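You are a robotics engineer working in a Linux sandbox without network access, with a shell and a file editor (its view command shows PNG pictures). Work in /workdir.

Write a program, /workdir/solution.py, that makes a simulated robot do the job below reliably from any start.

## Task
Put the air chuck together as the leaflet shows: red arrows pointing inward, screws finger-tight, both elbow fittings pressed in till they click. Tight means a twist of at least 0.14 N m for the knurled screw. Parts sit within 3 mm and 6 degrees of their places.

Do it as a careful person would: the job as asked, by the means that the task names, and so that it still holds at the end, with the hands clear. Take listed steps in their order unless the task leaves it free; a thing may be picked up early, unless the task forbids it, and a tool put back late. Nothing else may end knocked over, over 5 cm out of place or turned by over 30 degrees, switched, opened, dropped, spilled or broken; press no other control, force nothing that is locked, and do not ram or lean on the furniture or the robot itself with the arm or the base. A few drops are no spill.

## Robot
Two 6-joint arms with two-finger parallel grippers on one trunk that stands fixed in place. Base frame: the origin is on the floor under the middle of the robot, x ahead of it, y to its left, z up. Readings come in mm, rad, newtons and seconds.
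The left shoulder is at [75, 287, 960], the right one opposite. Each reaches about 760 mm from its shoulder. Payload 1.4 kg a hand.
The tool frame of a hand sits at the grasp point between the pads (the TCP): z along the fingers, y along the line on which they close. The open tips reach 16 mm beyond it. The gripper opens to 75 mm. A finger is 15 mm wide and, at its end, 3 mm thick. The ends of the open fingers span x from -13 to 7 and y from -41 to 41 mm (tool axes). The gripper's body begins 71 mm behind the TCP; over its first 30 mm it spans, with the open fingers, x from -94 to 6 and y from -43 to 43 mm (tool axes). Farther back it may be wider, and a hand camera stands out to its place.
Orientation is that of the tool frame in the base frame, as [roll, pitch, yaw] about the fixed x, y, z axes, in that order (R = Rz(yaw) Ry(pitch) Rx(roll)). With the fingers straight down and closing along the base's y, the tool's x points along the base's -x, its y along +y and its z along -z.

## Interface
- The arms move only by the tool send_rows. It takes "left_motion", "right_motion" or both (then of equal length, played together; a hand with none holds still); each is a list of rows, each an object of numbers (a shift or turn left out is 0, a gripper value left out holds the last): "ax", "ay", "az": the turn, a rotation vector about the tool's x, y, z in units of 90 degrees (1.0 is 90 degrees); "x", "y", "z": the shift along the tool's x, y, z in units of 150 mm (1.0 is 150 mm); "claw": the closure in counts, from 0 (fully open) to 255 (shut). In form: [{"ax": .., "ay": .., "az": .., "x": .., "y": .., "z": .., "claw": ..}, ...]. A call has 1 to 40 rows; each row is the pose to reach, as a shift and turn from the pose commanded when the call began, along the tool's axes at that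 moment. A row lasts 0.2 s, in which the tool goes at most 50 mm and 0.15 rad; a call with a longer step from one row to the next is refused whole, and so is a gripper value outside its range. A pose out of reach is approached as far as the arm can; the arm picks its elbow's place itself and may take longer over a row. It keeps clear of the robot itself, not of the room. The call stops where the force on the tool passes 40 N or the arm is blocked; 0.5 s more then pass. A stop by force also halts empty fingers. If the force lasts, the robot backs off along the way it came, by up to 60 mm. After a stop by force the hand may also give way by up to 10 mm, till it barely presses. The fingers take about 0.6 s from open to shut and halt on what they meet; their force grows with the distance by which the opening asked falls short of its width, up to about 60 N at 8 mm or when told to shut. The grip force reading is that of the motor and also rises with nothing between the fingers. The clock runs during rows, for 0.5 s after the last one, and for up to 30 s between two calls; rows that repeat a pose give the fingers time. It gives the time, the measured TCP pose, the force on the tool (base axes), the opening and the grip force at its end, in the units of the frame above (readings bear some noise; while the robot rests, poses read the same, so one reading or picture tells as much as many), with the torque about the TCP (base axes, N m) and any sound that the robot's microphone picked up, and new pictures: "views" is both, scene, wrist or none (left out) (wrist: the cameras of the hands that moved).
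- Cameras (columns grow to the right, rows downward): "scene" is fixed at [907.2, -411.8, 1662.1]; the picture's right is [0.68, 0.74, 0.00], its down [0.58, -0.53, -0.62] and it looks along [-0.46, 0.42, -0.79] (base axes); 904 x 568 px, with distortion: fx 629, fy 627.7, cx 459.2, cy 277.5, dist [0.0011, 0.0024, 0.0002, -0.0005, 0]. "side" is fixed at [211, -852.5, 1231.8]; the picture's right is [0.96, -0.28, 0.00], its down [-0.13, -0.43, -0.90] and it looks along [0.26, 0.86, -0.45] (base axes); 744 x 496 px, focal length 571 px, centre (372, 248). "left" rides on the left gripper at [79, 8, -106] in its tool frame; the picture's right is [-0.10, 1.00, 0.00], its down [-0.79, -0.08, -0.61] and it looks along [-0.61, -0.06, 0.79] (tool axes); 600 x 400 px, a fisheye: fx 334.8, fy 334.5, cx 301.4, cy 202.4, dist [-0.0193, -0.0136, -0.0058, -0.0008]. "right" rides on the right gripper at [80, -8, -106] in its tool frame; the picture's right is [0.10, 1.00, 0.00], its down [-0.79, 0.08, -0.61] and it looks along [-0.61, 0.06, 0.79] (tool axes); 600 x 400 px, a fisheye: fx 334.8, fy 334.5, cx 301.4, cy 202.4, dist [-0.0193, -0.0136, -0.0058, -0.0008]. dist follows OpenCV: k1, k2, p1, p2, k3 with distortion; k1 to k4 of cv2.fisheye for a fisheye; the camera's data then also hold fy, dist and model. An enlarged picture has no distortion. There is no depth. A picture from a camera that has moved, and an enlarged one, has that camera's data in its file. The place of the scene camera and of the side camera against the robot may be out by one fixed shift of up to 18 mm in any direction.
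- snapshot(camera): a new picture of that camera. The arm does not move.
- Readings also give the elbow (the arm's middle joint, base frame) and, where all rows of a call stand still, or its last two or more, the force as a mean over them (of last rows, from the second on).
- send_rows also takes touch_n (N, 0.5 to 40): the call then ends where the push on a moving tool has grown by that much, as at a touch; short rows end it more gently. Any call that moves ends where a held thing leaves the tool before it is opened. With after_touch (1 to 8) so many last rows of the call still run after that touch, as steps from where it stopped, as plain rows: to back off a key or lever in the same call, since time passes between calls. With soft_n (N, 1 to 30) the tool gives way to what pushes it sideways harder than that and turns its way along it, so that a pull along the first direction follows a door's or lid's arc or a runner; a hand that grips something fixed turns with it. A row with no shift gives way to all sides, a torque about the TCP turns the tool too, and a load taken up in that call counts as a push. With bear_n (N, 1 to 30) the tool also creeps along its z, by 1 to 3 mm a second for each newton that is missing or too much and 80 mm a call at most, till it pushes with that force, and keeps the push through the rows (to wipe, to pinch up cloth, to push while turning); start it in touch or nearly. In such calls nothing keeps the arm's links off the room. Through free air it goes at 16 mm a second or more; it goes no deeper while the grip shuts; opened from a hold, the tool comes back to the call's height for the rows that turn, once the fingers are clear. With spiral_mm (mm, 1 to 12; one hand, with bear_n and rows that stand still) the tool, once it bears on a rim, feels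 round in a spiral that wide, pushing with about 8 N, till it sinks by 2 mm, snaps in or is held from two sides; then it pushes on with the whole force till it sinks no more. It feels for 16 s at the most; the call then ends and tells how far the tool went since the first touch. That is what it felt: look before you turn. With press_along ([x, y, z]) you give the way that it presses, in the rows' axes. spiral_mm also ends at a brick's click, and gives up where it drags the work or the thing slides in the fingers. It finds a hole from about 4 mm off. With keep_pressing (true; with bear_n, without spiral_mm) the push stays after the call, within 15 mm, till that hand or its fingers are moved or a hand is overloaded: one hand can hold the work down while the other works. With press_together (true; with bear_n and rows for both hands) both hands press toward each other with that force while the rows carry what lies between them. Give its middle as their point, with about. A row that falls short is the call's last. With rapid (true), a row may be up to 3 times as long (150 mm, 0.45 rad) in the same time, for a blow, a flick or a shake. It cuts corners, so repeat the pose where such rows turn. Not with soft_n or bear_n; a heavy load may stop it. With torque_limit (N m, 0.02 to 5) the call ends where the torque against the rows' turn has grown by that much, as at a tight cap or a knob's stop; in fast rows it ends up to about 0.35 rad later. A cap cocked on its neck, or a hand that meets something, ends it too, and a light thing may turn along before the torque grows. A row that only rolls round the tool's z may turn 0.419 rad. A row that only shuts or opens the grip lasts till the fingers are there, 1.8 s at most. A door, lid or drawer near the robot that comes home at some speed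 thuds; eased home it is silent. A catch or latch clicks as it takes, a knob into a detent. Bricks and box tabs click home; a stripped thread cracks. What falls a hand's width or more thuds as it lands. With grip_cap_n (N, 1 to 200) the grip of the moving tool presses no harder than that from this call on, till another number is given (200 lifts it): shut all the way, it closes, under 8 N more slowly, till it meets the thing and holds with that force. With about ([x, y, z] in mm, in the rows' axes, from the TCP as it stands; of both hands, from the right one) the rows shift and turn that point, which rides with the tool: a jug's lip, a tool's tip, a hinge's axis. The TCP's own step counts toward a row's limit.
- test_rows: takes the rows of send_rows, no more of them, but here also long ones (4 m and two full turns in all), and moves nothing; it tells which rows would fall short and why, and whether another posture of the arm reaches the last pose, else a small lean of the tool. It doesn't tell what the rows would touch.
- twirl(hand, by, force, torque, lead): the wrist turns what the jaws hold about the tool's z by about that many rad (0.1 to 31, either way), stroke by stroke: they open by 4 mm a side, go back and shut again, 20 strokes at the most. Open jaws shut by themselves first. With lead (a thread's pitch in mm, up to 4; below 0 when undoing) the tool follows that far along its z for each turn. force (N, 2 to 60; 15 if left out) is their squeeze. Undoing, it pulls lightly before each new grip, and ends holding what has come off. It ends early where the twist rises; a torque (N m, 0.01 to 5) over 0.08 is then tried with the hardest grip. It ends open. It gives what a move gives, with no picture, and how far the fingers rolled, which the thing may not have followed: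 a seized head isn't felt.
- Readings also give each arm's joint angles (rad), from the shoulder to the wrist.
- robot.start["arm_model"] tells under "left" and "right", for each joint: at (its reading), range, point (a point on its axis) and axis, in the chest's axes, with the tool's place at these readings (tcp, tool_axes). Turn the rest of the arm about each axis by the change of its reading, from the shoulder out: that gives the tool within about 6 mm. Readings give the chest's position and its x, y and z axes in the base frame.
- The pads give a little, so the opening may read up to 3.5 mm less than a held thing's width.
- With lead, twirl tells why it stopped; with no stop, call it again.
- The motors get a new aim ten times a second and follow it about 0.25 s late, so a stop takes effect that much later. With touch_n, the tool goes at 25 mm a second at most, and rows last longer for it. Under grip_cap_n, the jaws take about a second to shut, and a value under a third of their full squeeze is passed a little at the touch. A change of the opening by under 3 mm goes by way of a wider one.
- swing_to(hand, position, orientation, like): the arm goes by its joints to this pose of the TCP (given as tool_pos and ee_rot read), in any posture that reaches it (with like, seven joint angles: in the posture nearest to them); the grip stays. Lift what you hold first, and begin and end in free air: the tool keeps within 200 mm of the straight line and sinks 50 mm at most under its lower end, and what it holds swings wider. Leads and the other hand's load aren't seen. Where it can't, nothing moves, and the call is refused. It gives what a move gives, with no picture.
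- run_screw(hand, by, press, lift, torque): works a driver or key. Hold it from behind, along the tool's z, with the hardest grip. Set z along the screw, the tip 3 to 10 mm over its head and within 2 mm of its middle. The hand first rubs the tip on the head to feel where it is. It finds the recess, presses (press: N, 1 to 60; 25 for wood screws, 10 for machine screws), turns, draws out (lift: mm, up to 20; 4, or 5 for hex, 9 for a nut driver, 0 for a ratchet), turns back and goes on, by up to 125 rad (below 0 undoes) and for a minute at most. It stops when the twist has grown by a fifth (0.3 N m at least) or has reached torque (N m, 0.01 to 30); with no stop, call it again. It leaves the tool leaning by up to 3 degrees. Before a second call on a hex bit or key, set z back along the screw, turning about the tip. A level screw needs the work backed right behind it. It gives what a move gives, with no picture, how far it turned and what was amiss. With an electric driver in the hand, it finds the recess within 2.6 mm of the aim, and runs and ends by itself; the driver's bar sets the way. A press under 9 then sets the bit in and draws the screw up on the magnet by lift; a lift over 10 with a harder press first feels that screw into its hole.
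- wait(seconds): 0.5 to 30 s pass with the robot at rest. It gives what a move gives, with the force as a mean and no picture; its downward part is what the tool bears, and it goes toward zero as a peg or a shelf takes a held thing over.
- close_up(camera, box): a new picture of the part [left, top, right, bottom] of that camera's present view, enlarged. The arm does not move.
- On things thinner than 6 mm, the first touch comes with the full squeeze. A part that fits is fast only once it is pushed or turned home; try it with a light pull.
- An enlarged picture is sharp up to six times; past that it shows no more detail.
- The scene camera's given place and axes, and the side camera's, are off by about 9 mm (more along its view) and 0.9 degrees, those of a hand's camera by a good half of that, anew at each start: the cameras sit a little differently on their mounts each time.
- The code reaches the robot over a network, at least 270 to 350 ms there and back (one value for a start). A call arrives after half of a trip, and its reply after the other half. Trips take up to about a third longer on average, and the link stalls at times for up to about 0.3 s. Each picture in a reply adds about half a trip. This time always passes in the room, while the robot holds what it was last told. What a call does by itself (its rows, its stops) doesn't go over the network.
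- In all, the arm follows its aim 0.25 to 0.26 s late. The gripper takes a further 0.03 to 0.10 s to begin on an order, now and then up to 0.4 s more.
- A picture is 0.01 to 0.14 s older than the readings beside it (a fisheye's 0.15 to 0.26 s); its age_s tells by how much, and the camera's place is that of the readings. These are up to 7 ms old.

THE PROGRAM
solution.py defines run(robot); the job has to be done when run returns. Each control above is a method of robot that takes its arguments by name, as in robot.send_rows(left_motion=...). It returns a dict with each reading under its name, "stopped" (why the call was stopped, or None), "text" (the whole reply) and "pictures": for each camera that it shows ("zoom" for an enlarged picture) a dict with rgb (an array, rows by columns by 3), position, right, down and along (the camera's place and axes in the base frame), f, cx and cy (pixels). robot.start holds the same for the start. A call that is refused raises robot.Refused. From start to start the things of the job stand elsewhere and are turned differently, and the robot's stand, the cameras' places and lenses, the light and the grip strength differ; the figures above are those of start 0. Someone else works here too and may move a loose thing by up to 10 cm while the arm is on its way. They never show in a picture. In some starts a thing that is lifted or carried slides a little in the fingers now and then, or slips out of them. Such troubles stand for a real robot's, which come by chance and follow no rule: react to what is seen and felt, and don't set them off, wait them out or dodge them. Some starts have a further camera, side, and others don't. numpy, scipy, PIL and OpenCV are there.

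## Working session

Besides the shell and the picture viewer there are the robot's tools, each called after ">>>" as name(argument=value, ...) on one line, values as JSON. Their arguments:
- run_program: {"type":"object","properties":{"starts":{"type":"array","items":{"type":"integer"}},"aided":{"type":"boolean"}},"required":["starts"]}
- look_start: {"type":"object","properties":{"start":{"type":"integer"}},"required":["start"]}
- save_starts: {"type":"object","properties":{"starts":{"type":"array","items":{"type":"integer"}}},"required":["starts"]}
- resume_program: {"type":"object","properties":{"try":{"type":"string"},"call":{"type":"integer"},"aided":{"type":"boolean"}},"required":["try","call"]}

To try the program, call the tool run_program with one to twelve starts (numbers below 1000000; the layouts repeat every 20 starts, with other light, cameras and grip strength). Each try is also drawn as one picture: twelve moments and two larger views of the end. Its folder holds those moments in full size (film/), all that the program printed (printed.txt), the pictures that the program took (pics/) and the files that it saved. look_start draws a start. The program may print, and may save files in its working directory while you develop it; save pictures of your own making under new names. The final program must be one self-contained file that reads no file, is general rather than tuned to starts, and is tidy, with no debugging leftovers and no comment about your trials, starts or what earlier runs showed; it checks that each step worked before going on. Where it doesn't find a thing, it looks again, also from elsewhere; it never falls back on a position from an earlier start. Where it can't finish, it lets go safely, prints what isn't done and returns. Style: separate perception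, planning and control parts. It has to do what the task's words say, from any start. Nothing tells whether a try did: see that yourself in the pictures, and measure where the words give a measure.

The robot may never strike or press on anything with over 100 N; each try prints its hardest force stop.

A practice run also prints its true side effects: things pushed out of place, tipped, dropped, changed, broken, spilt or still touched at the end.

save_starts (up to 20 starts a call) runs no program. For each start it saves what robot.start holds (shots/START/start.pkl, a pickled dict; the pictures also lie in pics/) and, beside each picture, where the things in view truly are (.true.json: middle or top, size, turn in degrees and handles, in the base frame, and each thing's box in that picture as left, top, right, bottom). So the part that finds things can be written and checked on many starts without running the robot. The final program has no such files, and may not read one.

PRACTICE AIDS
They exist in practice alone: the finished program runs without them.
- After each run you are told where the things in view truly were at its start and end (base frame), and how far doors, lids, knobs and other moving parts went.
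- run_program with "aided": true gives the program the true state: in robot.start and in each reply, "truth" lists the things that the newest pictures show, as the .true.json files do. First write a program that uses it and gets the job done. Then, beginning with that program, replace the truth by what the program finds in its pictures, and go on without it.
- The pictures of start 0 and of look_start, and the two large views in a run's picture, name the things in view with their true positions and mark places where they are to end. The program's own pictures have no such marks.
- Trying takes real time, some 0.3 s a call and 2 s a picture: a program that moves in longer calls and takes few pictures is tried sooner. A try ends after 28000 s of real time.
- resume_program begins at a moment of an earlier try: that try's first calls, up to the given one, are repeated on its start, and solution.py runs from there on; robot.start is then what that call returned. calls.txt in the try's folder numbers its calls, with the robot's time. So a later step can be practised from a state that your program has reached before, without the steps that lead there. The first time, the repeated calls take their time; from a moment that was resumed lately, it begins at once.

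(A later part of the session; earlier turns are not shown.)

```bash
cd /workdir && cat src/f_hand.py
```

```text
# ======================================================================================
# Control: one arm with its gripper and camera
# ======================================================================================


class Failure(Exception):
    """A step did not work."""


class NotSeen(Failure):
    """A look gave nothing to go by."""


class Hopeless(Failure):
    """A step cannot work, however often it is tried."""


class Stopped(Failure):
    """A move ended before its last row."""


def claw_for(width):
    return float(np.clip(255 * (1 - width / 75), 0, 255))


def read_pose(reply, side):
    return pose(reply[side + '_tool_pos'], Rotation.from_euler('xyz', reply[side + '_ee_rot']).as_matrix())


def camera_pose(picture):
    axes = np.array([picture['right'], picture['down'], picture['along']]).T
    return pose(picture['position'], Rotation.from_matrix(axes).as_matrix())


def row_length(A, B):
    """The step between two poses, as a share of a long row."""
    d = untwist(inv(A) @ B)
    return max(norm(d[:3]) / 44, norm(d[3:]) / 0.135)


class Hand:
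    """Sends joint aims as rows. The aims lead the joints by what their friction and the load take."""

    STIFFNESS = np.array([80.0, 80, 80, 10, 10, 10])
    FRICTION = np.outer([-1, 1], [4.8, 14.5, 7.5, 7.8, 10.2, 6.5]) * 1e-3

    def __init__(self, robot, side):
        self.robot, self.side, self.other = robot, side, None
        picture = robot.start['pictures'][side]
        self.lens = {k: picture[k] for k in ('f', 'fy', 'cx', 'cy', 'dist')}
        self.frame = np.array(picture['rgb'].shape[1::-1])
        self.model = ArmModel(side, inv(read_pose(robot.start, side)) @ camera_pose(picture))
        self.linkage = self.model.linkage
        self.take(robot.start)
        self.aim = self.linkage.inverse(read_pose(robot.start, side))
        self.leads = self.FRICTION.copy()
        self.way = np.zeros(6)
        self.fix = np.eye(4)
        self.load = None
        self.shut = self.adrift = False
        self.heard = ''

    def take(self, reply):
        """Joint angles from the coarse joint readings and the finer pose reading together."""
        q, read = np.delete(reply[self.side + '_joint angles'], 2), read_pose(reply, self.side)
        T = self.linkage.forward(q)
        J, W = self.linkage.jacobian(q, T[:3, 3]), spread(0.08, 0.07)
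        error = np.r_[read[:3, 3] - T[:3, 3], rotvec(read @ inv(T))]
        self.q = q + np.linalg.solve(J.T @ W @ J + np.eye(6) / 0.0007 ** 2, J.T @ W @ error)
        self.width = reply[self.side + '_grip_width']

    @property
    def strain(self):
        return self.aim - self.q

    @property
    def T(self):
        """The tool's pose: the arm's model, with the correction from the last sight of the chuck."""
        return self.fix @ self.model.tool(self.q, self.strain)

    @property
    def camera(self):
        return self.T @ self.model.mount

    @property
    def carried(self):
        """The pose of the part in the fingers; load holds it in the tool's frame."""
        return self.T @ self.load.T

    @property
    def foot(self):
        """The carried part's foot, in the tool's frame."""
        return apply(self.load.T, self.load.kind.foot)

    def short_of(self, T):
        """The way from the carried part's foot to where it would be in the pose T."""
        return apply(T, self.load.kind.foot) - apply(self.T, self.foot)

    @property
    def solids(self):
        return [(Gripper(self.width), self.T)] + ([(self.load.kind.shape, self.carried)] if self.load else [])

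    @property
    def balls(self):
        return arm_balls(self.model, self.q, self.width)

    def joints(self, T, strain=None):
        return self.model.joints(inv(self.fix) @ T, self.strain if strain is None else strain)

    def order(self, control, **arguments):
        """Calls a control of the robot and takes in its readings."""
        try:
            reply = control(**arguments)
        except self.robot.Refused as refusal:
            raise Failure(str(refusal)) from None
        self.take(reply)
        self.other.take(reply)
        self.heard += str(reply.get('heard', ''))
        return reply

    def rows(self, aims):
        """The aims with as many between them as it takes to make no row too long."""
        rows = [self.aim]
        for aim in aims:
            for n in range(2, 99):
                steps = np.linspace(rows[-1], aim, n)
                poses = [self.linkage.forward(q) for q in steps]
                if max(map(row_length, poses, poses[1:])) < 1.03:
                    break
            rows += list(steps[1:])
        return rows[1:]

    def play(self, aims, width=None, **options):
        """Runs joint aims, one a row unless a step is too long. Raises Stopped where the arm stops short."""
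        if self.adrift:
            self.anchor()
        rows = self.rows(aims)
        self.shut = self.shut if width is None else width == 0
        for first in range(0, len(rows), 40):
            base, motion = inv(self.linkage.forward(self.aim)), []
            for q in rows[first:first + 40]:
                step = untwist(base @ self.linkage.forward(q)) / np.repeat([150, np.pi / 2], 3)
                motion.append(dict(zip(('x', 'y', 'z', 'ax', 'ay', 'az'), map(float, step))))
                if width is not None:
                    motion[-1]['claw'] = claw_for(width)
            reply = self.order(self.robot.send_rows, **{self.side + '_motion': motion}, **options)
            self.aim = np.array(q)
            if reply['stopped'] or 'out of reach' in reply['text']:
                self.aim, self.way, self.adrift, self.other.adrift = self.q.copy(), np.zeros(6), True, True
                raise Stopped(reply['stopped'] or f'the {self.side} arm fell short')
        return reply

    def anchor(self):
        """Makes the aim the commanded pose again; a stop of either hand, or a row that falls short, changes that."""
        T = self.linkage.forward(self.aim)
        before = self.q  #DBG
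        try:
            reply = self.order(self.robot.swing_to, hand=self.side, position=T[:3, 3].tolist(),
                               orientation=Rotation.from_matrix(T[:3, :3]).as_euler('xyz').tolist(),
                               like=np.insert(self.aim, 2, 0).tolist())
        except Failure:
            say('ANCHOR refused', self.side, traceback.format_exc().splitlines()[-1])  #DBG
            return
        say('ANCHOR', self.side, (self.q - before) * 1e3)  #DBG
        self.adrift = bool(reply['stopped'])

    def effort(self, q, force, point, torque=(0, 0, 0)):
        """The lead with which the tool exerts a force (N) at a point of its own frame, and a torque (N m)."""
        J = self.linkage.jacobian(q, apply(self.linkage.forward(q), point))
        return (J[:3].T @ force / 1000 + J[3:].T @ torque) / self.STIFFNESS

    def lead(self, q, way):
        """The lead that bears the load and takes the share way of each joint's friction."""
        lead = self.leads.mean(0) + way * (self.leads[1] - self.leads[0]) / 2
        return lead + self.effort(q, UP * self.load.kind.weight, self.load.middle) if self.load else lead

    def resting_lead(self, q, way):
        return self.lead(q, np.where(way < 0, -1, 1) * [0.65, 0.35, 0.35, 0.35, 0.4, 0.4])

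    def learn(self, target, moved):
        """Corrects the leads of the joints that have just moved by what they fell short."""
        for j in np.flatnonzero(moved):
            k = int(self.way[j] > 0)
            change = np.clip(0.6 * (target[j] - self.q[j]), -0.006, 0.006)
            self.leads[k, j] += change
            self.leads[1 - k, j] += change * (0.5 if 0 < j < 4 else -0.5)
        middle, half = self.leads.mean(0), (self.leads[1] - self.leads[0]) / 2
        half = np.clip(half, 0.55 * self.FRICTION[1], 1.45 * self.FRICTION[1])
        self.leads = np.clip(middle, -0.009, 0.009) + np.outer([-1, 1], half)

    def paced(self, path, pace):
        """The path cut into rows that gather speed and lose it gently."""
        poses = [self.linkage.forward(q) for q in path]
        at = np.r_[0, np.cumsum([row_length(A, B) + 1e-6 for A, B in zip(poses, poses[1:])])]
        marks = [0.0]
        while marks[-1] < at[-1]:
            marks.append(marks[-1] + min(pace, 0.12 + 0.8 * marks[-1], 0.03 + 0.4 * (at[-1] - marks[-1])))
        return np.array([np.interp(marks[1:], at, joint) for joint in np.transpose(path)]).T

    def follow(self, path, width=None, pace=0.85, free=True):
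        """Goes along a path of joint angles and comes to rest at its end."""
        last, aims, run = self.q, [], np.zeros(6)
        for q in self.paced([self.q, *path], pace):
            self.way = np.clip(self.way + (q - last) / 0.001, -1, 1)
            run = np.where((q - last) * run < 0, 0, run) + q - last
            aims.append(q + self.lead(q, self.way))
            last = q
        self.play(aims + [aims[-1]] * 2 + [last + self.resting_lead(last, self.way)], width)
        say('   follow', self.side, 'err', (self.q - last) * 1e3, 'way', self.way, 'run', run * 1e3)  #DBG
        TRACE.append(dict(side=self.side, q=self.q, target=last, aim=aims[-1], way=self.way, run=run, free=free, pace=pace, load=self.load and self.load.kind.name, lead=self.lead(last, self.way) - self.leads.mean(0) - self.way * (self.leads[1] - self.leads[0]) / 2))  #DBG
        if free:
            self.learn(last, np.abs(run) > 0.004)
            self.adrift |= norm((self.linkage.forward(self.q) - self.linkage.forward(last))[:3, 3]) > 7

    def line(self, T, level_first=0.5):
        """Joint angles along a line to the tool pose T, of which the level shift and the turn come first."""
        A, q = self.T, self.joints(T)
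        strain = self.resting_lead(q, np.where(np.abs(q - self.q) > 0.004, q - self.q, self.way))
        shift, turn = T[:3, 3] - A[:3, 3], rotvec(T @ inv(A))
        path = []
        for u in np.linspace(0, 1, int(norm(shift) / 4 + norm(turn) / 0.05) + 3)[1:]:
            v = min(u / level_first, 1)
            B = pose(A[:3, 3] + shift * [v, v, u], rot(turn * v) @ A[:3, :3])
            path.append(self.reach(B, self.strain + (strain - self.strain) * v))
        return path

    def reach(self, T, strain):
        """Joint angles that take the fingertips to their place in the pose T; the tool leans out if it is too far."""
        tip = apply(T, FINGERTIP)
        axis = unit(np.cross(tip - self.linkage.points[0], UP))
        for lean in np.arange(0, 20, 0.25):
            q = self.joints(turned(T, axis * lean * DEG, tip), strain)
            if q[2] > JOINT_LOW[2] + 0.01:
                break
        return within_limits(q)

    def move(self, T, width=None, pace=0.3, free=True):
        self.follow(self.line(T), width, pace, free)

    def poise(self, T, width=None):
        """Moves to the pose T, and again as long as the fingertips are well off their place."""
        for _ in range(5):
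            off = apply(self.T, FINGERTIP) - apply(T, FINGERTIP)
            say('  poise', off)  #DBG
            if norm(off[:2]) < 2.5 and -2.2 < off[2] < 3:
                return
            self.move(T, width, pace=0.2)

    def rise(self, height, width=None):
        self.move(shifted(self.T, UP * height), width, free=False)

    def nudge(self, step, free=True):
        """Turns only those joints for which step is not zero."""
        moved, target = step != 0, self.q + step
        self.way = np.where(moved, np.sign(step), self.way)
        ramp = [self.q + step * u + self.lead(target, self.way) for u in (0, 0.5, 1, 1, 1)]
        self.play([np.where(moved, aim, self.aim) for aim in ramp + [target + self.resting_lead(target, self.way)]])
        say('   nudge', step * 1e3, 'err', (self.q - target) * 1e3)  #DBG
        self.learn(target, moved & free)

    def relax(self):
        """Takes all pressure off, where the tool is."""
        rest = self.q + self.resting_lead(self.q, self.way)
        self.play(list(np.linspace(self.aim, rest, 3 + int(np.abs(rest - self.aim).max() / 0.05))[1:]))

    def press(self, point, force, sway=0.0, shift=np.zeros(3), aside=np.zeros(3)):
        """Pushes a point of the tool down, swaying round with a level force so that it finds its way.

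        The aim also moves on by shift, and the force aside is added. Ends still pushing.
        """
        q, aims = self.q, []
        step = self.joints(shifted(self.T, shift)) - self.joints(self.T)
        self.way = np.tanh(step / 0.004)
        self.way[1] = 1
        ramp = int(max(3, norm(shift) / 3, force / 2.5))
        for k in range(1, ramp + (13 if sway else 3)):
            u, level = min(k / ramp, 1), sway * np.clip((k - ramp + 1) / 3, 0, 1) * (k < ramp + 11)
            F = np.array([level * np.cos(k * np.pi / 4), level * np.sin(k * np.pi / 4), -force * u]) + aside * u
            at = q + step * u
            aims.append(at + self.lead(at, self.way) + self.effort(at, F, point, UP * level * 0.06 * (-1) ** (k // 2)))
        return self.play(aims)

    def wring(self, path, force, pace, **options):
        """Follows a path that turns a fixed thing clockwise, pushing it down; returns the twist read at its end (N m)."""
        last, aims = self.q, []
        for q in self.paced([self.q, *path], pace):
            self.way = np.clip(self.way + (q - last) / 0.001, -1, 1)
            aims.append(q + self.lead(q, self.way) + self.effort(q, -UP * force, FINGERTIP))
            last = q
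        return self.play(aims + [aims[-1]] * 2, **options)[self.side + '_torque'][2]

    def set_jaws(self, width, force=200):
        return self.play([self.aim] * 2, width, grip_cap_n=force)

    def picture(self, points, margin=6):
        """An enlarged picture that takes in these points."""
        X = apply(inv(self.camera), points)
        r = np.hypot(X[:, 0], X[:, 1])
        angle = np.minimum(np.arctan2(r, X[:, 2]), 1.2)
        bent = angle * np.polyval([*self.lens['dist'][::-1], 1], angle ** 2) / np.maximum(r, 1e-6)
        uv = X[:, :2] * bent[:, None] * [self.lens['f'], self.lens['fy']] + [self.lens['cx'], self.lens['cy']]
        low, high = np.maximum(uv.min(0) - margin, [90, 0]), np.minimum(uv.max(0) + margin, self.frame - [90, 0])
        if np.any(high - low < 20):
            raise NotSeen('the place to look at is out of sight')
        try:
            return self.robot.close_up(camera=self.side, box=[int(v) for v in (*low, *high)])['pictures']['zoom']
        except self.robot.Refused as refusal:
            raise NotSeen(str(refusal)) from None
```

```bash
cd /workdir && cat src/g_cell.py
```

```text
# ======================================================================================
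# The work cell: both hands, what is known of the bench, and the ways to look and to travel
# ======================================================================================

BODY = Body()


def ring_of_points(centre, radius, heights=(0,)):
    a = np.arange(12) * np.pi / 6
    return np.vstack([centre + np.c_[radius * np.cos(a), radius * np.sin(a), np.full(12, z)] for z in heights])


class Cell:
    def __init__(self, robot):
        self.left, self.right = self.hands = Hand(robot, 'left'), Hand(robot, 'right')
        self.left.other, self.right.other = self.right, self.left
        self.body = flat(560, 0, 804)
        self.loose, self.fitted, self.missing = [], [], []

    def hand(self, side):
        return self.left if side == 'left' else self.right

    @property
    def models(self):
        return {hand.side: hand.model for hand in self.hands}

    def level(self, z):
        return self.body[2, 3] + z

    def solids(self, but=None):
        """Everything known on the bench."""
        return [(BODY, self.body)] + [thing.solid for thing in self.fitted + self.loose if thing is not but]

    def trays_round(self, shape, T):
        """A solid that stands for the trays, which may be anywhere but close to this part."""
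        half = shape.radius + 13
        return Slab(half, half), pose((*apply(T, shape.middle)[:2], self.level(TRAY)))

    def miss(self, thing):
        self.loose.remove(thing)
        self.missing.append(thing)

    # ---- travelling

    def travel(self, hand, T, width=None, first=True):
        """Takes the tool to the pose T over everything on the bench; the other arm makes way if need be."""
        hand.fix = np.eye(4)
        points = Gripper(hand.width if width is None else width).hull(hand.model.mount)[::2]
        if hand.load:
            points = np.vstack([points, apply(hand.load.T, hand.load.kind.shape.edges(np.full(3, 300.0))[0])])
        solids = self.solids() + [level_solid(self.level(TRAY))]
        path = plan_path(hand.model, hand.q, within_limits(hand.joints(T)), points, solids)
        gaps = [balls_gap(arm_balls(hand.model, q, 75), hand.other.balls) for q in path[::2]]
        if first and not hand.other.load and (min(gaps) < min(gaps[0] - 3, ARM_GAP) or gaps[-1] < ARM_GAP):
            self.park(hand.other, first=False)
        hand.follow(path[1:], width, 0.5 if hand.load else 0.85)

    def park(self, hand, first=True):
        if norm(hand.T[:3, 3] - self.lookout(hand)[:3, 3]) > 25 or hand.width < 70:
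            self.travel(hand, self.lookout(hand), 75, first)

    def lookout(self, hand, out=330, aside=300, tilt=12):
        return pose((out, aside * hand.linkage.sign, self.level(156)), tool_turn(0, tilt))

    # ---- looking

    def view(self, hand, points):
        return View(hand.picture(points), hand.camera, hand.solids[:1] + hand.other.solids[:1])

    def register(self, hand, centre, radius, extra=()):
        """A view of the chuck round a point; the chuck's edges in it tell where the camera truly is."""
        view = self.view(hand, ring_of_points(centre, radius, (-0.3 * radius, 0.3 * radius)))
        covers = [thing for thing in self.fitted if thing.kind is COVER]
        chuck = Group([(BODY, np.eye(4))] + [(COVER.shape, inv(self.body) @ thing.T) for thing in covers])
        others = [thing.solid for thing in self.fitted if thing.kind is not COVER] + list(extra)
        others += hand.solids[1:] + hand.other.solids[1:]
        prior = prior_about(self.body, pose(centre), 2.0, 0.4)
        fit = fit_shape(view, chuck, self.body, prior, 2.5, others)
        if fit.share < 0.68:
            starts = search_shape(view, chuck, self.body, 10, (0,), 1.0, others, level=False)
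            fits = [fit_shape(view, chuck, self.body, prior / 4, 4, others, T) for T in starts]
            fit = max([fit, *fits], key=lambda f: f.share)
        correction = self.body @ inv(fit.T)
        say('  register', hand.side, 'share %.2f' % fit.share, fit.count, 'corr', apply(correction, centre) - centre, rotvec(correction) / DEG)  #DBG
        if fit.share > 0.5 and fit.count * fit.share > 28:
            hand.fix = correction @ hand.fix
            view.camera = hand.camera
            view.blockers = hand.solids[:1] + hand.other.solids[:1]
            view.chuck = (chuck, self.body)  #DBG
            return view
        shot('register', view, [(chuck, fit.T)], others)  #DBG
        raise NotSeen('the chuck is not recognised')

    def watch(self, watcher, shape, T, across=None, shunned=(), ranges=(210, 260, 320)):
        """Puts a hand's camera where it sees a part, if given then across the line of sight from another eye."""
        solids = self.solids() + watcher.other.solids[:1] + [self.trays_round(shape, T)]
        centres, radii = watcher.other.balls
        swept = np.vstack([centres + UP * z for z in (-15, 15, 45)]), np.tile(radii, 3)
        tool = plan_look(watcher.model, shape, T, solids, swept, across, shunned, ranges)
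        if tool is None:
            raise NotSeen('there is no place to watch from')
        say(' watch from', tool[:3, 3], heading_of(tool), 180 - tilt_of(tool))  #DBG
        self.travel(watcher, tool, 75)

    def sights(self, hand, thing):
        """Two views of a thing in the chuck: from where the cameras are if they see it, or else from new places."""
        shape, views, eyes = thing.kind.shape, [], []
        for tries, looker in enumerate([hand, hand.other, hand, hand, hand.other, hand]):
            try:
                if tries > 1:
                    self.park(looker.other)
                    self.watch(looker, shape, thing.T, views[0].camera[:3, 3] if views else None, eyes)
                eye, seen = looker.camera[:3, 3], apply(inv(looker.camera), thing.middle)
                hiding = self.solids(thing) + hand.solids + hand.other.solids
                if tries > 1 or (norm(seen[:2]) < 0.55 * seen[2] < 190 and share_shown(eye, shape, thing.T, hiding) > 0.6):
                    eyes.append(eye)
                    views.append(self.register(looker, thing.middle, max(shape.radius + 14, 65), [thing.solid]))
            except NotSeen:
                continue
            if len(views) == 2:
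                break
        if not views:
            raise NotSeen(f'the {thing.kind.name} cannot be looked at')
        return views

    # ---- calibration

    def sight_fingers(self, hand, calibration):
        """Finds where the camera sits on the hand from its own fingers."""
        T, info, mount = np.eye(4), spread(8, 0.5), hand.model.mount
        for width, span in ((75, 8), (25, 0)):
            hand.set_jaws(width)
            corners = [(0, -width / 2 - 22, 20), (0, width / 2 + 22, 20), (7, 0, -30), (16, 0, 32)]
            view = View(hand.picture(apply(hand.T, corners)), mount)
            offsets = {(a * 0.7 - c * 0.6, b, a * 0.6 + c * 0.8) for a in (-span, 0, span) for b in (-span, 0, span)
                       for c in (-span, 0, span)}
            fit = max((fit_shape(view, Fingertips(width), T, info, 2 + span / 2, start=shifted(T, d)) for d in offsets),
                      key=lambda f: f.share)
            say('tips', hand.side, width, fit.share, untwist(fit.T) * [1, 1, 1, 57, 57, 57])  #DBG
            if fit.share < 0.7:
                return False
            T, info = fit.T, info + fit.info
        calibration.add_seat(hand.side, inv(T) @ mount, info)
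        return True

    def sight_body(self, hand, calibration, span):
        """Adds a sighting of the chuck body, which may be span mm off its supposed place."""
        view = self.view(hand, ring_of_points(apply(self.body, (-10, 0, 0)), 85 + span / 2, (0, -35)))
        wide = span > 30
        starts = search_shape(view, BODY, self.body, span, range(-12, 13, 3) if wide else (-2, 0, 2), 4 if wide else 2,
                              keep=5 if wide else 3)
        fit = max((fit_shape(view, BODY, T, spread(15, 4), 8 if wide else 4) for T in starts), key=lambda f: f.share)
        say('body', hand.side, 'share %.2f' % fit.share, fit.count, 'off', untwist(inv(self.body) @ fit.T) * [1, 1, 1, 57, 57, 57])  #DBG
        if fit.share < 0.68:
            shot('body', view, [(BODY, fit.T)])  #DBG
            return False
        calibration.add(hand.side, hand.q, hand.strain, inv(fit.T) @ view.camera, fit.info)
        self.body = calibration.body
        return True

    def calibrate(self):
        """Finds the chuck body, and from several sides of it the errors of both arms."""
        calibration = Calibration(self.models, self.body[:3, 3])
        for hand in self.hands:
            hand.follow([hand.joints(self.lookout(hand, 380, 300, 0))], 75)
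        stations = [(260, -30, 40, 10), (220, -85, 25, 10), (220, 12, 28, 10), (170, -30, 22, 0), (200, -55, 38, 15),
                    (300, -5, 30, 0), (260, -60, 30, 15), (240, -15, 35, 15), (200, -45, 28, 10)]
        for hand in self.hands:
            for aside in (300, 380, 220):
                if self.sight_fingers(hand, calibration):
                    break
                self.travel(hand, self.lookout(hand, 420, aside, 10))
            else:
                raise Failure(f'the {hand.side} camera does not find its fingers')
            sightings = 0
            for distance, heading, elevation, above in stations:
                T = look_pose(hand.model, self.body[:3, 3], distance, heading * hand.linkage.sign, elevation, above)
                if sightings < 6 and hand.model.room(T) > 0.02:
                    self.travel(hand, T, 75)
                    sightings += self.sight_body(hand, calibration, 18 if sightings else 80)
            if sightings < 4:
                raise Failure('the chuck body is not found')
            self.park(hand)
        say('calibrated', calibration.place, *[h.model.values * np.r_[[1e3] * 18, 1, 1, 1, 1e3, 1e3, 1e3] for h in self.hands], sep='\n')  #DBG


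# ======================================================================================
# Finding the loose parts, as they are laid out or wherever they have got to
# ======================================================================================


class Finder:
    STATIONS = [(330, 300, 12), (380, 220, 20), (360, 380, 8)]

    def __init__(self, cell):
        self.cell = cell

    def is_new(self, view, kind, fit):
        """Whether a fit is good, and not that of a thing which is known already."""
        if kind.big:
            return fit.share > 0.45 and fit.count > 40
        known, middle = [thing.solid for thing in self.cell.fitted + self.cell.loose], apply(fit.T, [kind.shape.middle])
        return fit.share > 0.62 and fit.count > 40 and clearance(middle, known) > 1 and in_sight(view, middle, known)[0]

    def is_possible(self, view, kind, fit):
        """Whether a new find shows edges all round, and does not lie deep in the chuck or the bench."""
        solids = self.cell.solids() + [level_solid(self.cell.level(Body.BENCH - 8))]
        sunk = distances(apply(fit.T, kind.points), solids) < -4
        return self.is_new(view, kind, fit) and fit.least > 0.65 * kind.plain - 0.05 and sunk.mean() < 0.15

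    def laid_out(self, view, kind, area):
        """Fits of a kind that stands as it is laid out, within area (x0, x1, y0, y1)."""
        support = [level_solid(self.cell.level(TRAY if kind is SCREW else kind.level) - 1)]
        spots = spots_in(kind, *area, self.cell.level(kind.level))
        poses = scan(view, kind, np.eye(4), spots, support, 3 if kind.big else 8, alone=not kind.big)
        return sorted((refine(view, kind, T, support) for T in poses), key=lambda fit: -fit.share)

    def survey(self, hand, kinds, station=STATIONS[0]):
        """Looks over one half of the bench and notes the parts of these kinds that stand there as laid out."""
        cell, sign = self.cell, hand.linkage.sign
        cell.travel(hand, cell.lookout(hand, *station), 75)
        across = sorted((90 * sign, 540 * sign))
        view = cell.view(hand, [(x, y, cell.level(TRAY)) for x in (320, 740) for y in across])
        for kind in kinds:
            cell.loose = [t for t in cell.loose if t.kind is not kind or t.T[1, 3] * sign < 0 or t.handed or t.astray]
            for fit in self.laid_out(view, kind, (320, 740 if kind.big else 530, *across)):
                if self.is_new(view, kind, fit) and clearance(apply(fit.T, kind.marks), cell.solids()) > 4:
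                    cell.loose.append(Thing(kind, fit.T, fit.share))
        say('survey', *[(t.kind.name, round(t.share, 2), *t.T[:3, 3].round().tolist(), round(float(yaw_of(t.T)))) for t in cell.loose])  #DBG
        shot('survey', view, [t.solid for t in cell.loose])  #DBG

    def resting_spots(self, kind, area):
        """A grid over the area at the height where a part would come to rest: on the chuck, or about on the bench."""
        cell = self.cell
        spots = spots_in(kind, *area, 0)
        chuck = [(BODY, cell.body)] + [thing.solid for thing in cell.fitted if thing.kind in (PISTON, COVER)]
        heights = np.full(spots.shape[:2], cell.level(Body.BENCH + 9))
        for z in map(cell.level, (Body.FLOOR, Body.MANIFOLD, -23, Body.NOTCH, 0, 10)):
            heights[distances(spots.reshape(-1, 3) + UP * (z - 1), chuck).reshape(heights.shape) < 0] = z
        size = 2 * int((kind.shape.radius if kind.big else 7) / kind.grain) + 3
        heights = cv2.morphologyEx(heights, cv2.MORPH_CLOSE, cv2.getStructuringElement(cv2.MORPH_ELLIPSE, (size, size)))
        return (spots + UP * heights[..., None]).reshape(-1, 3)

    def settle(self, view, kind, T):
        """The best fit of a part that shows in the pose T, but may lie on a higher or a lower surface."""
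        sight = apply(T, kind.shape.middle) - view.camera[:3, 3]
        fits = [refine(view, kind, shifted(T, sight / sight[2] * z), self.cell.solids(), 2, 5, 4, 2) for z in (-9, 0, 9)]
        return max(fits, key=lambda fit: fit.share + fit.least)

    def candidates(self, view, kind, area):
        """Fits of a part that may lie anyhow within the area, the best first."""
        cell, spots, fits = self.cell, self.resting_spots(kind, area), []
        spots = spots[distances(spots + UP * 6, [thing.solid for thing in cell.loose]) > 0]

        def best(fits):
            new = [fit for fit in fits if self.is_possible(view, kind, fit)]
            return sorted(new, key=lambda fit: 0.2 * (tilt_of(fit.T) > 10) - fit.share - fit.least)

        for rest in kind.rests:
            fits += [self.settle(view, kind, T) for T in scan(view, kind, rest, spots, keep=3)]
            if any(fit.share > kind.plain for fit in best(fits)):
                return best(fits)
        fits = sorted((fit for fit in fits if fit.count > 40), key=lambda fit: -fit.share - fit.least)[:3]
        fits += [refine_askew(view, kind, fit, cell.solids()) for fit in fits]
        return best(fits + (self.laid_out(view, kind, area)[:4] if kind.proud else []))

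    def confirm(self, hand, kind, fit):
        """Looks at a find from another side; returns the thing if it shows there too."""
        cell, eye = self.cell, hand.camera[:3, 3]
        thing = Thing(kind, fit.T)
        sight = unit(eye - thing.middle)
        thing.doubt, thing.astray = np.eye(3) + 400 * np.outer(sight, sight), True
        cell.watch(hand, kind.shape, thing.T, eye)
        view = cell.view(hand, ring_of_points(thing.middle, kind.shape.radius + 22, (-22, 22)))
        others = cell.solids() + [level_solid(thing.ground - 1)] * (kind is SCREW)
        starts = [shifted(thing.T, sight * d) for d in range(-28, 29, 4)]
        starts = [T for T in starts if apply(T, kind.points)[:, 2].min() > cell.level(Body.BENCH - 6)] or starts
        fit = max((refine(view, kind, T, others, 2, 0, 4, 4) for T in starts), key=lambda f: f.share + f.least)
        say(' confirm %.2f/%.2f' % (fit.share, fit.least), fit.count, apply(fit.T, kind.shape.middle), fit.T[:3, 2], 'moved', apply(fit.T, kind.shape.middle) - thing.middle)  #DBG
        shot('confirm', view, [(kind.shape, fit.T)], others)  #DBG
        thing.update(fit, view.camera[:3, 3])
        return thing if self.is_possible(view, kind, fit) and fit.share > kind.plain - 0.12 else None

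    def seek(self, kind, centre, spans=(70, 120, 120, 170)):
        """Looks for a part round a point, from a new place for each span; returns whether it is found."""
        cell, eyes = self.cell, []
        hand = cell.left if centre[1] > 0 else cell.right
        target = self.resting_spots(BLOCK, (centre[0], centre[0] + 1, centre[1], centre[1] + 1))[0]
        for span in spans:
            try:
                cell.park(hand.other)
                cell.watch(hand, BLOCK.shape, pose(target), None, eyes, (290, 350))
                eyes.append(hand.camera[:3, 3])
                view = cell.view(hand, ring_of_points(target, span + kind.shape.radius))
                fits = self.candidates(view, kind, np.repeat(centre[:2], 2) + [-span, span, -span, span])
                say('seek', kind.name, centre, span, *['%.2f/%.2f %s %s' % (f.share, f.least, apply(f.T, kind.shape.middle).round(), f.T[:3, 2]) for f in fits[:3]])  #DBG
                shot('seek', view, [(kind.shape, f.T) for f in fits[:3]], cell.solids()); VIEWS[-1].update(kind=kind.name, at=centre, span=span, state=snap_state(cell))  #DBG
                thing = self.confirm(hand, kind, fits[0]) if fits else None
            except NotSeen:
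                thing = None
            if thing:
                cell.loose.append(thing)
                return True
            hand = hand.other if abs(centre[1]) < 160 else hand
        return False

    def trace(self, thing):
        """Finds a thing again that is no longer where it was."""
        cell, count = self.cell, len(self.cell.loose)
        if not (thing.handed or thing.astray):
            hand = cell.left if thing.T[1, 3] > 0 else cell.right
            self.survey(hand, [thing.kind])
        if len(cell.loose) <= count:
            self.seek(thing.kind, thing.middle)

    def find(self, kind):
        """The loose parts of a kind; if none is known, the whole bench is searched."""
        cell = self.cell

        def known():
            return [thing for thing in cell.loose if thing.kind is kind]

        for station in self.STATIONS:
            for hand in cell.hands:
                if not known():
                    self.survey(hand, [kind], station)
        for y in (0, 200, -200, 400, -400):
            for x in (cell.body[0, 3], 380, 700):
                if not known():
                    self.seek(kind, np.array([x, y, 0]), (110,))
        if not known():
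            raise Hopeless(f'no loose {kind.name} is found')
        return known()
```

```bash
cd /workdir && cat src/h_handle.py src/h_screw.py
```

```text
# ======================================================================================
# Handling: taking a part up, bringing it over its seat, and setting it in
# ======================================================================================


class Handler:
    def __init__(self, cell):
        self.cell = cell

    def look_at(self, hand, thing, span):
        """Measures a loose thing anew with the hand's own camera, unless too much of it is hidden from there."""
        shape = thing.kind.shape
        if share_shown(hand.camera[:3, 3], shape, thing.T, self.cell.solids(thing)) < (0.4 if span > 4 else 0.75):
            say(' hidden', span)  #DBG
            return
        view = self.cell.view(hand, ring_of_points(thing.middle, shape.radius + span + 4, (-12, 12)))
        others = [level_solid(thing.ground - 1)] + self.cell.solids(thing)
        fit = refine(view, thing.kind, thing.T, others, span, 10 if span > 4 else 0, 3, 2 if thing.astray else 0.7)
        say(' look', thing.kind.name, 'share %.2f' % fit.share, fit.count, 'moved', fit.T[:3, 3] - thing.T[:3, 3], 'yaw %.1f' % yaw_of(fit.T))  #DBG
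        shot('look', view, [(shape, fit.T)], others)  #DBG
        if fit.share < 0.5:
            self.cell.miss(thing)
            raise Failure(f'the {thing.kind.name} is not where it was')
        turn = norm(rotvec(fit.T @ inv(thing.T))) / DEG
        thing.update(fit, view.camera[:3, 3])
        if turn > 20:
            raise Failure(f'the {thing.kind.name} lies turned')

    def take(self, thing, move):
        """Grips a loose thing and lifts it."""
        cell, kind, hold, grip = self.cell, thing.kind, move.grip.hold, move.grip.T
        hand, opening = cell.hand(move.grip.side), hold.width + 2 * move.start.spare
        thing.T = planned = move.start.T

        def tool(lift=0.0):
            level = pose(thing.T[:3, 3], yawed(yaw_of(thing.T @ inv(planned))) @ planned[:3, :3])
            return shifted(level @ grip, UP * lift)

        cell.travel(hand, tool(55), min(opening + 20, 75))
        self.look_at(hand, thing, 8)
        hand.move(tool(25), opening)
        for tries in range(5):
            hand.move(tool(), pace=0.2, free=not thing.astray)
            too_high = hand.T[2, 3] - tool()[2, 3]
            self.look_at(hand, thing, 3)
            off = hand.T[:3, :3].T @ (tool()[:3, 3] - hand.T[:3, 3])
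            say(' grasp off', off, rotvec(inv(hand.T) @ tool()) / DEG)  #DBG
            if norm(off) < 2.0 + 0.4 * tries:
                break
            if tries and min(too_high, hand.T[2, 3] - tool()[2, 3]) > 3.5:
                tips = apply(hand.T, [(1, side * (hand.width / 2 + 2), 14) for side in (1, -1)])
                thing.bumps += [(Post(), pose(tip)) for tip in tips]
                raise Failure(f'something is in the way beside the {kind.name}')
            hand.rise(6)
        else:
            raise Failure(f'the fingers do not get to the {kind.name}')
        hand.set_jaws(0, kind.squeeze)
        say(' gripped', hand.width)  #DBG
        if not hold.spans(hand.width):
            thing.astray = True
            cell.miss(thing)
            raise Failure(f'the {kind.name} is not in the fingers')
        cell.loose.remove(thing)
        seen = inv(hand.T) @ thing.T
        square = turned(inv(grip), [0, rotvec(seen @ grip)[1], 0], hold.tip)
        hand.load = Thing(kind, shifted(square, (apply(seen, hold.point) - hold.tip) * [1, 0, 1]))
        hand.rise(32)

    def set_down(self, hand, T, spare, rest=None):
        """Stands the carried part on the bench in the pose T, from which it may topple into the pose rest."""
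        rest = T if rest is None else rest
        self.cell.travel(hand, shifted(T, UP * 16) @ inv(hand.load.T))
        hand.move(shifted(T, UP * 3) @ inv(hand.load.T), pace=0.15)
        hand.press(hand.load.middle, 1.2, 0.8 * bool(hand.load.kind.proud), (T - hand.carried)[:3, 3] * UP)
        say(' set down', untwist(inv(T) @ hand.carried) * [1, 1, 1, 57, 57, 57])  #DBG
        hand.relax()
        self.let_go(hand, shifted(rest, (hand.carried - T)[:3, 3] * [1, 1, 0]), spare, 35)

    def both_views(self, hand, centre, radius):
        """Views of the carried part by its own camera and, if it finds the chuck from somewhere, by the other."""
        cell, watcher, eyes = self.cell, hand.other, []
        views = [cell.register(hand, centre, radius)]
        for tries in range(3):
            try:
                if tries:
                    cell.watch(watcher, hand.load.kind.shape, hand.carried, hand.camera[:3, 3], eyes)
                eyes.append(watcher.camera[:3, 3])
                return views + [cell.register(watcher, centre, radius)]
            except NotSeen:
                continue
        return views

    def measure(self, hand):
        """Measures the carried part against the chuck."""
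        cell, load = self.cell, hand.load
        centre = apply(hand.carried, load.kind.shape.middle)
        radius = max(load.kind.shape.radius + 14, 55)
        views = self.both_views(hand, centre - UP * 8, radius)
        for view in views:
            view.blockers = hand.solids[:1] + hand.other.solids[:1]
        prior = prior_about(hand.carried, hand.T @ pose(FINGERTIP), [2, 0.5, 2], [3, 3, 3] if load.kind.big else [1, 3, 1])
        starts = [hand.carried]
        fit = fit_shape(views, load.kind.shape, hand.carried, prior, 2.5, cell.solids())
        if fit.share < 0.65:
            starts = [shifted(turned(hand.carried, hand.T[:3, 1] * a * DEG, apply(hand.T, FINGERTIP)), hand.T[:3, :3] @ d)
                      for a in (-8, 0, 8) for d in ((0, 0, 0), (3, 0, 0), (-3, 0, 0), (0, 0, 3), (0, 0, -3))]
            fits = [fit_shape(views, load.kind.shape, hand.carried, prior / 4, 3, cell.solids(), T) for T in starts]
            fit = max([fit, *fits], key=lambda f: f.share)
        say(' measure share %.2f' % fit.share, fit.count, 'change', untwist(inv(hand.carried) @ fit.T) * [1, 1, 1, 57, 57, 57])  #DBG
        for view in views:  #DBG
            shot('measure', view, [(load.kind.shape, fit.T), view.chuck], cell.solids()[1:])  #DBG
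        if fit.share < 0.4:
            raise Failure(f'the {load.kind.name} is not seen in the fingers')
        load.T = inv(hand.T) @ fit.T

    def landing(self, hand, foot, height):
        """Where a point of the tool comes down to this height if the shoulder alone moves; and the Jacobian."""
        point = apply(hand.T, foot)
        J = hand.linkage.jacobian(hand.q + hand.model.values[:6], point)[:3]
        return point + J[:, 1] * (height - point[2]) / J[2, 1], J - np.outer(J[:, 1], J[2] / J[2, 1]), J

    def approach(self, hand, mouth, gap=5.0):
        """Brings the part gap mm over the pose mouth, on the line along which the shoulder alone lowers it."""
        for _ in range(3):
            J = hand.linkage.jacobian(hand.joints(mouth @ inv(hand.load.T)), mouth[:3, 3])[:3, 1]
            over = shifted(mouth, J / J[2] * gap)
            if hand.carried[2, 3] < over[2, 3] + 5:
                hand.rise(over[2, 3] + 8 - hand.carried[2, 3])
            hand.move(over @ inv(hand.load.T), pace=0.2)
            off, turn = self.errors(hand, mouth)
            say(' approach off', off, 'turn', turn, 'height %.1f' % (hand.carried[2, 3] - mouth[2, 3]))  #DBG
            if norm(off) < 3 and norm(turn) < 1.5 and hand.carried[2, 3] > mouth[2, 3] + 1.2:
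                return

    def errors(self, hand, mouth):
        """By how much the part would miss the pose mouth: level shift (mm) and turn (degrees)."""
        aim = apply(mouth, hand.load.kind.foot)
        return (aim - self.landing(hand, hand.foot, aim[2])[0])[:2], rotvec(mouth @ inv(hand.carried)) / DEG

    def trim(self, hand, mouth, play=0.7):
        """Turns two wrist joints a little, till the part would come down on the pose mouth."""
        for _ in range(4):
            off = self.errors(hand, mouth)[0]
            say('  trim off', off)  #DBG
            if norm(off) < play:
                return
            J = self.landing(hand, hand.foot, mouth[2, 3])[1][:2, 3:5]
            step = np.linalg.solve(J.T @ J + 100 * np.eye(2), J.T @ off)
            step[np.abs(step) * np.linalg.norm(J, axis=0) < play / 2] = 0
            hand.nudge(np.r_[0, 0, 0, step, 0])

    def land(self, hand, height):
        """Lowers the part to this height with the shoulder alone."""
        J = self.landing(hand, hand.foot, height)[2]
        hand.nudge(np.eye(6)[1] * (height - hand.carried[2, 3]) / J[2, 1], free=False)

    def enter(self, hand, mouth):
        """Sways the part on the rim of its seat; returns whether it has sunk in."""
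        for sway in (0.4, 1.0, 1.8):
            off = hand.short_of(mouth)
            hand.press(hand.foot, 1.8, sway, [*off[:2], min(off[2], 0)])
            say(' swayed', -hand.short_of(mouth) @ mouth[:3, :3], rotvec(inv(mouth) @ hand.carried) / DEG)  #DBG
            if hand.short_of(mouth)[2] > 2.2:
                return True
        return False

    def bed(self, hand, goal):
        """Pushes a part that has entered its seat down to the pose goal; returns whether it is there."""
        for force in (1.5, 2.5, 4.0):
            off = hand.short_of(goal)
            hand.press(hand.foot, force, 0.3 * force, [*off[:2], min(off[2], 0)])
            say(' bedded', apply(inv(goal), hand.carried[:3, 3]), rotvec(inv(goal) @ hand.carried) / DEG)  #DBG
            if hand.short_of(goal)[2] > -1.5:
                break
        return hand.short_of(goal)[2] > -2

    def snug(self, hand, goal, way):
        """Pushes a bedded part along a level way, against the wall that lies just beyond the pose goal.

        If it is too deep, a finger has followed it into the seat and has to come out first.
        """
        for force in (1.5, 2.0, 3.0, 4.0):
            if hand.short_of(goal)[2] > 2:
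                hand.relax()
                hand.rise(hand.short_of(goal)[2] + 1.5)
            missing = max(hand.short_of(goal) @ way, 0)
            hand.press(hand.foot, 0.7, shift=way * (missing + 2.5), aside=way * force)
            say(' snug', apply(inv(goal), hand.carried[:3, 3]), rotvec(inv(goal) @ hand.carried) / DEG)  #DBG
            if hand.short_of(goal) @ way < 0 and hand.short_of(goal)[2] < 2:
                return

    def stations(self, hand, seat, hold):
        """The pose in which the part enters its seat, and that in which it is let go, with the fingers over the chuck.

        A part that is held at one side leans, so that its far side is down already.
        """
        kind, goal = hand.load.kind, seat
        short = max(hold.short + hold.point[2] - apply(inv(hand.load.T), hold.tip)[2], 0) if hold.short else 0
        if kind is RING:
            far = apply(seat, -hold.point * [1, 1, 0])
            goal, short = turned(seat, np.cross(unit(seat[:3, 3] - far), UP) * short / (2 * norm(hold.point[:2])), far), 0
        return shifted(goal, UP * kind.depth - seat[:3, :3] @ hold.snug), shifted(goal, UP * short)

    def insert(self, hand, seat, hold):
        """Sets the carried part into its seat, as far as the fingers let it go without force."""
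        cell, kind, snug = self.cell, hand.load.kind, seat[:3, :3] @ hold.snug
        rim = cell.level(0) if kind is SPRING else seat[2, 3] + kind.depth
        over = shifted(self.stations(hand, seat, hold)[0], UP * (rim - seat[2, 3] - kind.depth + 16))
        cell.travel(hand, over @ inv(hand.load.T))
        cell.watch(hand.other, kind.shape, hand.carried, hand.camera[:3, 3])
        for _ in range(4):
            self.measure(hand)
            mouth, goal = self.stations(hand, seat, hold)
            self.approach(hand, mouth)
            if kind is SPRING:
                cell.register(hand, apply(hand.carried, (0, 0, 45)), 70)
            else:
                self.measure(hand)
            self.trim(hand, mouth)
            self.land(hand, mouth[2, 3] - 1.5)
            say(' landed', -hand.short_of(mouth) @ mouth[:3, :3], rotvec(inv(goal) @ hand.carried) / DEG)  #DBG
            done = self.enter(hand, mouth) and self.bed(hand, shifted(goal, UP * kind.proud - snug))
            if done and snug.any():
                self.snug(hand, goal, unit(snug))
            hand.relax()
            if done:
                return
            hand.rise(over[2, 3] - hand.carried[2, 3])
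        raise Failure(f'the {kind.name} does not go in')

    def click_in(self, hand):
        """Pushes a fitting that stands in its port harder and harder, till it clicks."""
        hand.heard = ''
        for force in (12, 15, 19, 24):
            reply = hand.press(hand.foot, force)
            say(' click?', force, apply(inv(self.cell.body), hand.carried[:3, 3]), reply[hand.side + '_force'], hand.heard)  #DBG
            hand.load.fast = 'snap' in hand.heard or 'click' in hand.heard
            hand.relax()
            if hand.load.fast:
                return

    def let_go(self, hand, T, spare, rise):
        """Leaves the part in the pose T: opens the fingers by spare mm a side and lifts them off."""
        thing, hand.load = hand.load, None
        thing.T, thing.handed = T, True
        self.cell.loose.append(thing)
        hand.relax()
        hand.set_jaws(hand.width + 1 + 2 * spare)
        hand.rise(rise)

    def withdraw(self, hand):
        """Brings a hand up and out of trouble, with the part that it holds."""
        if hand.shut and not hand.load:
            hand.set_jaws(hand.width + 9)
        lowest = min(apply(hand.T, FINGERTIP)[2], hand.carried[2, 3] if hand.load else np.inf)
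        if lowest < self.cell.level(35):
            hand.rise(min(self.cell.level(40) - lowest, 70))

    def inspect(self, hand, thing):
        """Measures a thing at its seat from two sides; if it is out of place, then as it lies."""
        cell, kind = self.cell, thing.kind
        views, others = cell.sights(hand, thing), cell.solids(thing)
        starts = [shifted(thing.T, UP * z) for z in np.arange(0, kind.depth + 2, 2.5)]
        if kind is SLIDE:
            starts += [thing.T @ flat(x, 0, 0, yaw) for x in (0, -4, -8) for yaw in (0, 180)]
        fit = max((fit_part(views, kind, T, spread(2, 3), 2.5, others) for T in starts), key=lambda f: f.share)
        say(' INSPECT', kind.name, len(views), 'share %.2f' % fit.share, fit.count, untwist(inv(thing.T) @ fit.T) * [1, 1, 1, 57, 57, 57])  #DBG
        for view in views:  #DBG
            shot('inspect', view, [(kind.shape, fit.T), view.chuck], others[1:])  #DBG
        if fit.share < 0.55:
            cell.miss(thing)
            raise Failure(f'the {kind.name} is not seen at its seat')
        return fit.T


class Screwing:
    """Runs a knurled screw that stands in its hole down with the fingers, stroke by stroke, till it is tight."""

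    HOLD, OPEN = Hold((0, 0, 23), 0, 20), 29
    TIGHT = 0.18

    def __init__(self, cell, screw):
        self.cell, self.screw, self.T = cell, screw, screw.T
        strokes = plan_strokes(cell.models, self.HOLD, self.T, cell.solids(screw))
        say('strokes', strokes)  #DBG
        if strokes is None:
            raise Failure('there is no room to turn the screw')
        side, tilt, self.first, self.last = strokes
        self.hand, self.grip = cell.hand(side), grip_pose(self.HOLD, tilt)

    def tool(self, heading):
        return pose(self.T[:3, 3], yawed(heading)) @ self.grip

    def arc(self, heading):
        """Joint angles round the screw, from where the hand is to this heading."""
        now = heading_of(self.hand.T)
        headings = np.linspace(now, heading, int(abs(heading - now) / 5) + 2)[1:]
        return [within_limits(self.hand.joints(self.tool(h))) for h in headings]

    def height(self):
        """How far the screw stands above its seat; None if it does not show."""
        cell, shape = self.cell, SCREW.shape
        try:
            view = cell.register(self.hand, apply(self.T, (0, 0, 15)), 55, [(shape, self.T)])
        except NotSeen:
            return None
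        fits = [fit_shape(view, shape, shifted(self.T, UP * z), spread([0.3, 0.3, 3], 1), 2.5, cell.solids(self.screw))
                for z in (0, 3, 6)]
        fit = max(fits, key=lambda f: f.share)
        say('  screw at %.2f' % fit.share, apply(inv(self.T), fit.T[:3, 3]))  #DBG
        if fit.share < 0.65: shot('screw', view, [(shape, fit.T), view.chuck])  #DBG
        return fit.T[2, 3] - self.T[2, 3] if fit.share > 0.5 else None

    def turn(self, start, end, pace, **options):
        """Grips the head and turns it between two headings; returns the twist read, or None if stopped."""
        hand = self.hand
        hand.poise(self.tool(start))
        hand.set_jaws(0)
        try:
            twist = hand.wring(self.arc(end), 2.0, pace, **options)
        except Stopped:
            twist = None
        say(' turn', start, '%.0f' % heading_of(hand.T), 'width', hand.width, 'twist', twist, apply(hand.T, FINGERTIP) - apply(self.T, self.HOLD.point))  #DBG
        hand.relax()
        hand.set_jaws(self.OPEN)
        return twist

    def is_tight(self):
        """Compares the twist of a short turn of the head with that of the same turn with open fingers."""
        hand, start = self.hand, (self.first + self.last) / 2 + 10
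        hand.follow(self.arc(start))
        idle = hand.wring(self.arc(start - 20), 0.0, 0.2)
        hand.follow(self.arc(start))
        twist = self.turn(start, start - 20, 0.2)
        say(' proof', idle, twist)  #DBG
        return twist is not None and twist - idle > self.TIGHT

    def run_down(self):
        cell, hand = self.cell, self.hand
        cell.park(hand.other)
        cell.travel(hand, shifted(self.tool(self.first), UP * 22), self.OPEN)
        hand.move(self.tool(self.first), pace=0.2)
        stopped = False
        for _ in range(26):
            height = self.height()
            self.screw.fast |= height is not None and height < SCREW.proud - 3
            if stopped if height is None else height < (0.7 if stopped else 0.15):
                if self.is_tight():
                    self.screw.fast = True
                    hand.rise(25)
                    return
                hand.follow(self.arc(self.first))
            limit = {'torque_limit': self.TIGHT} if height is None or height < 1.3 else {}
            stopped = self.turn(self.first, self.last, 0.7, **limit) is None
            hand.follow(self.arc(self.first))
        raise Failure('the screw does not get tight')
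```

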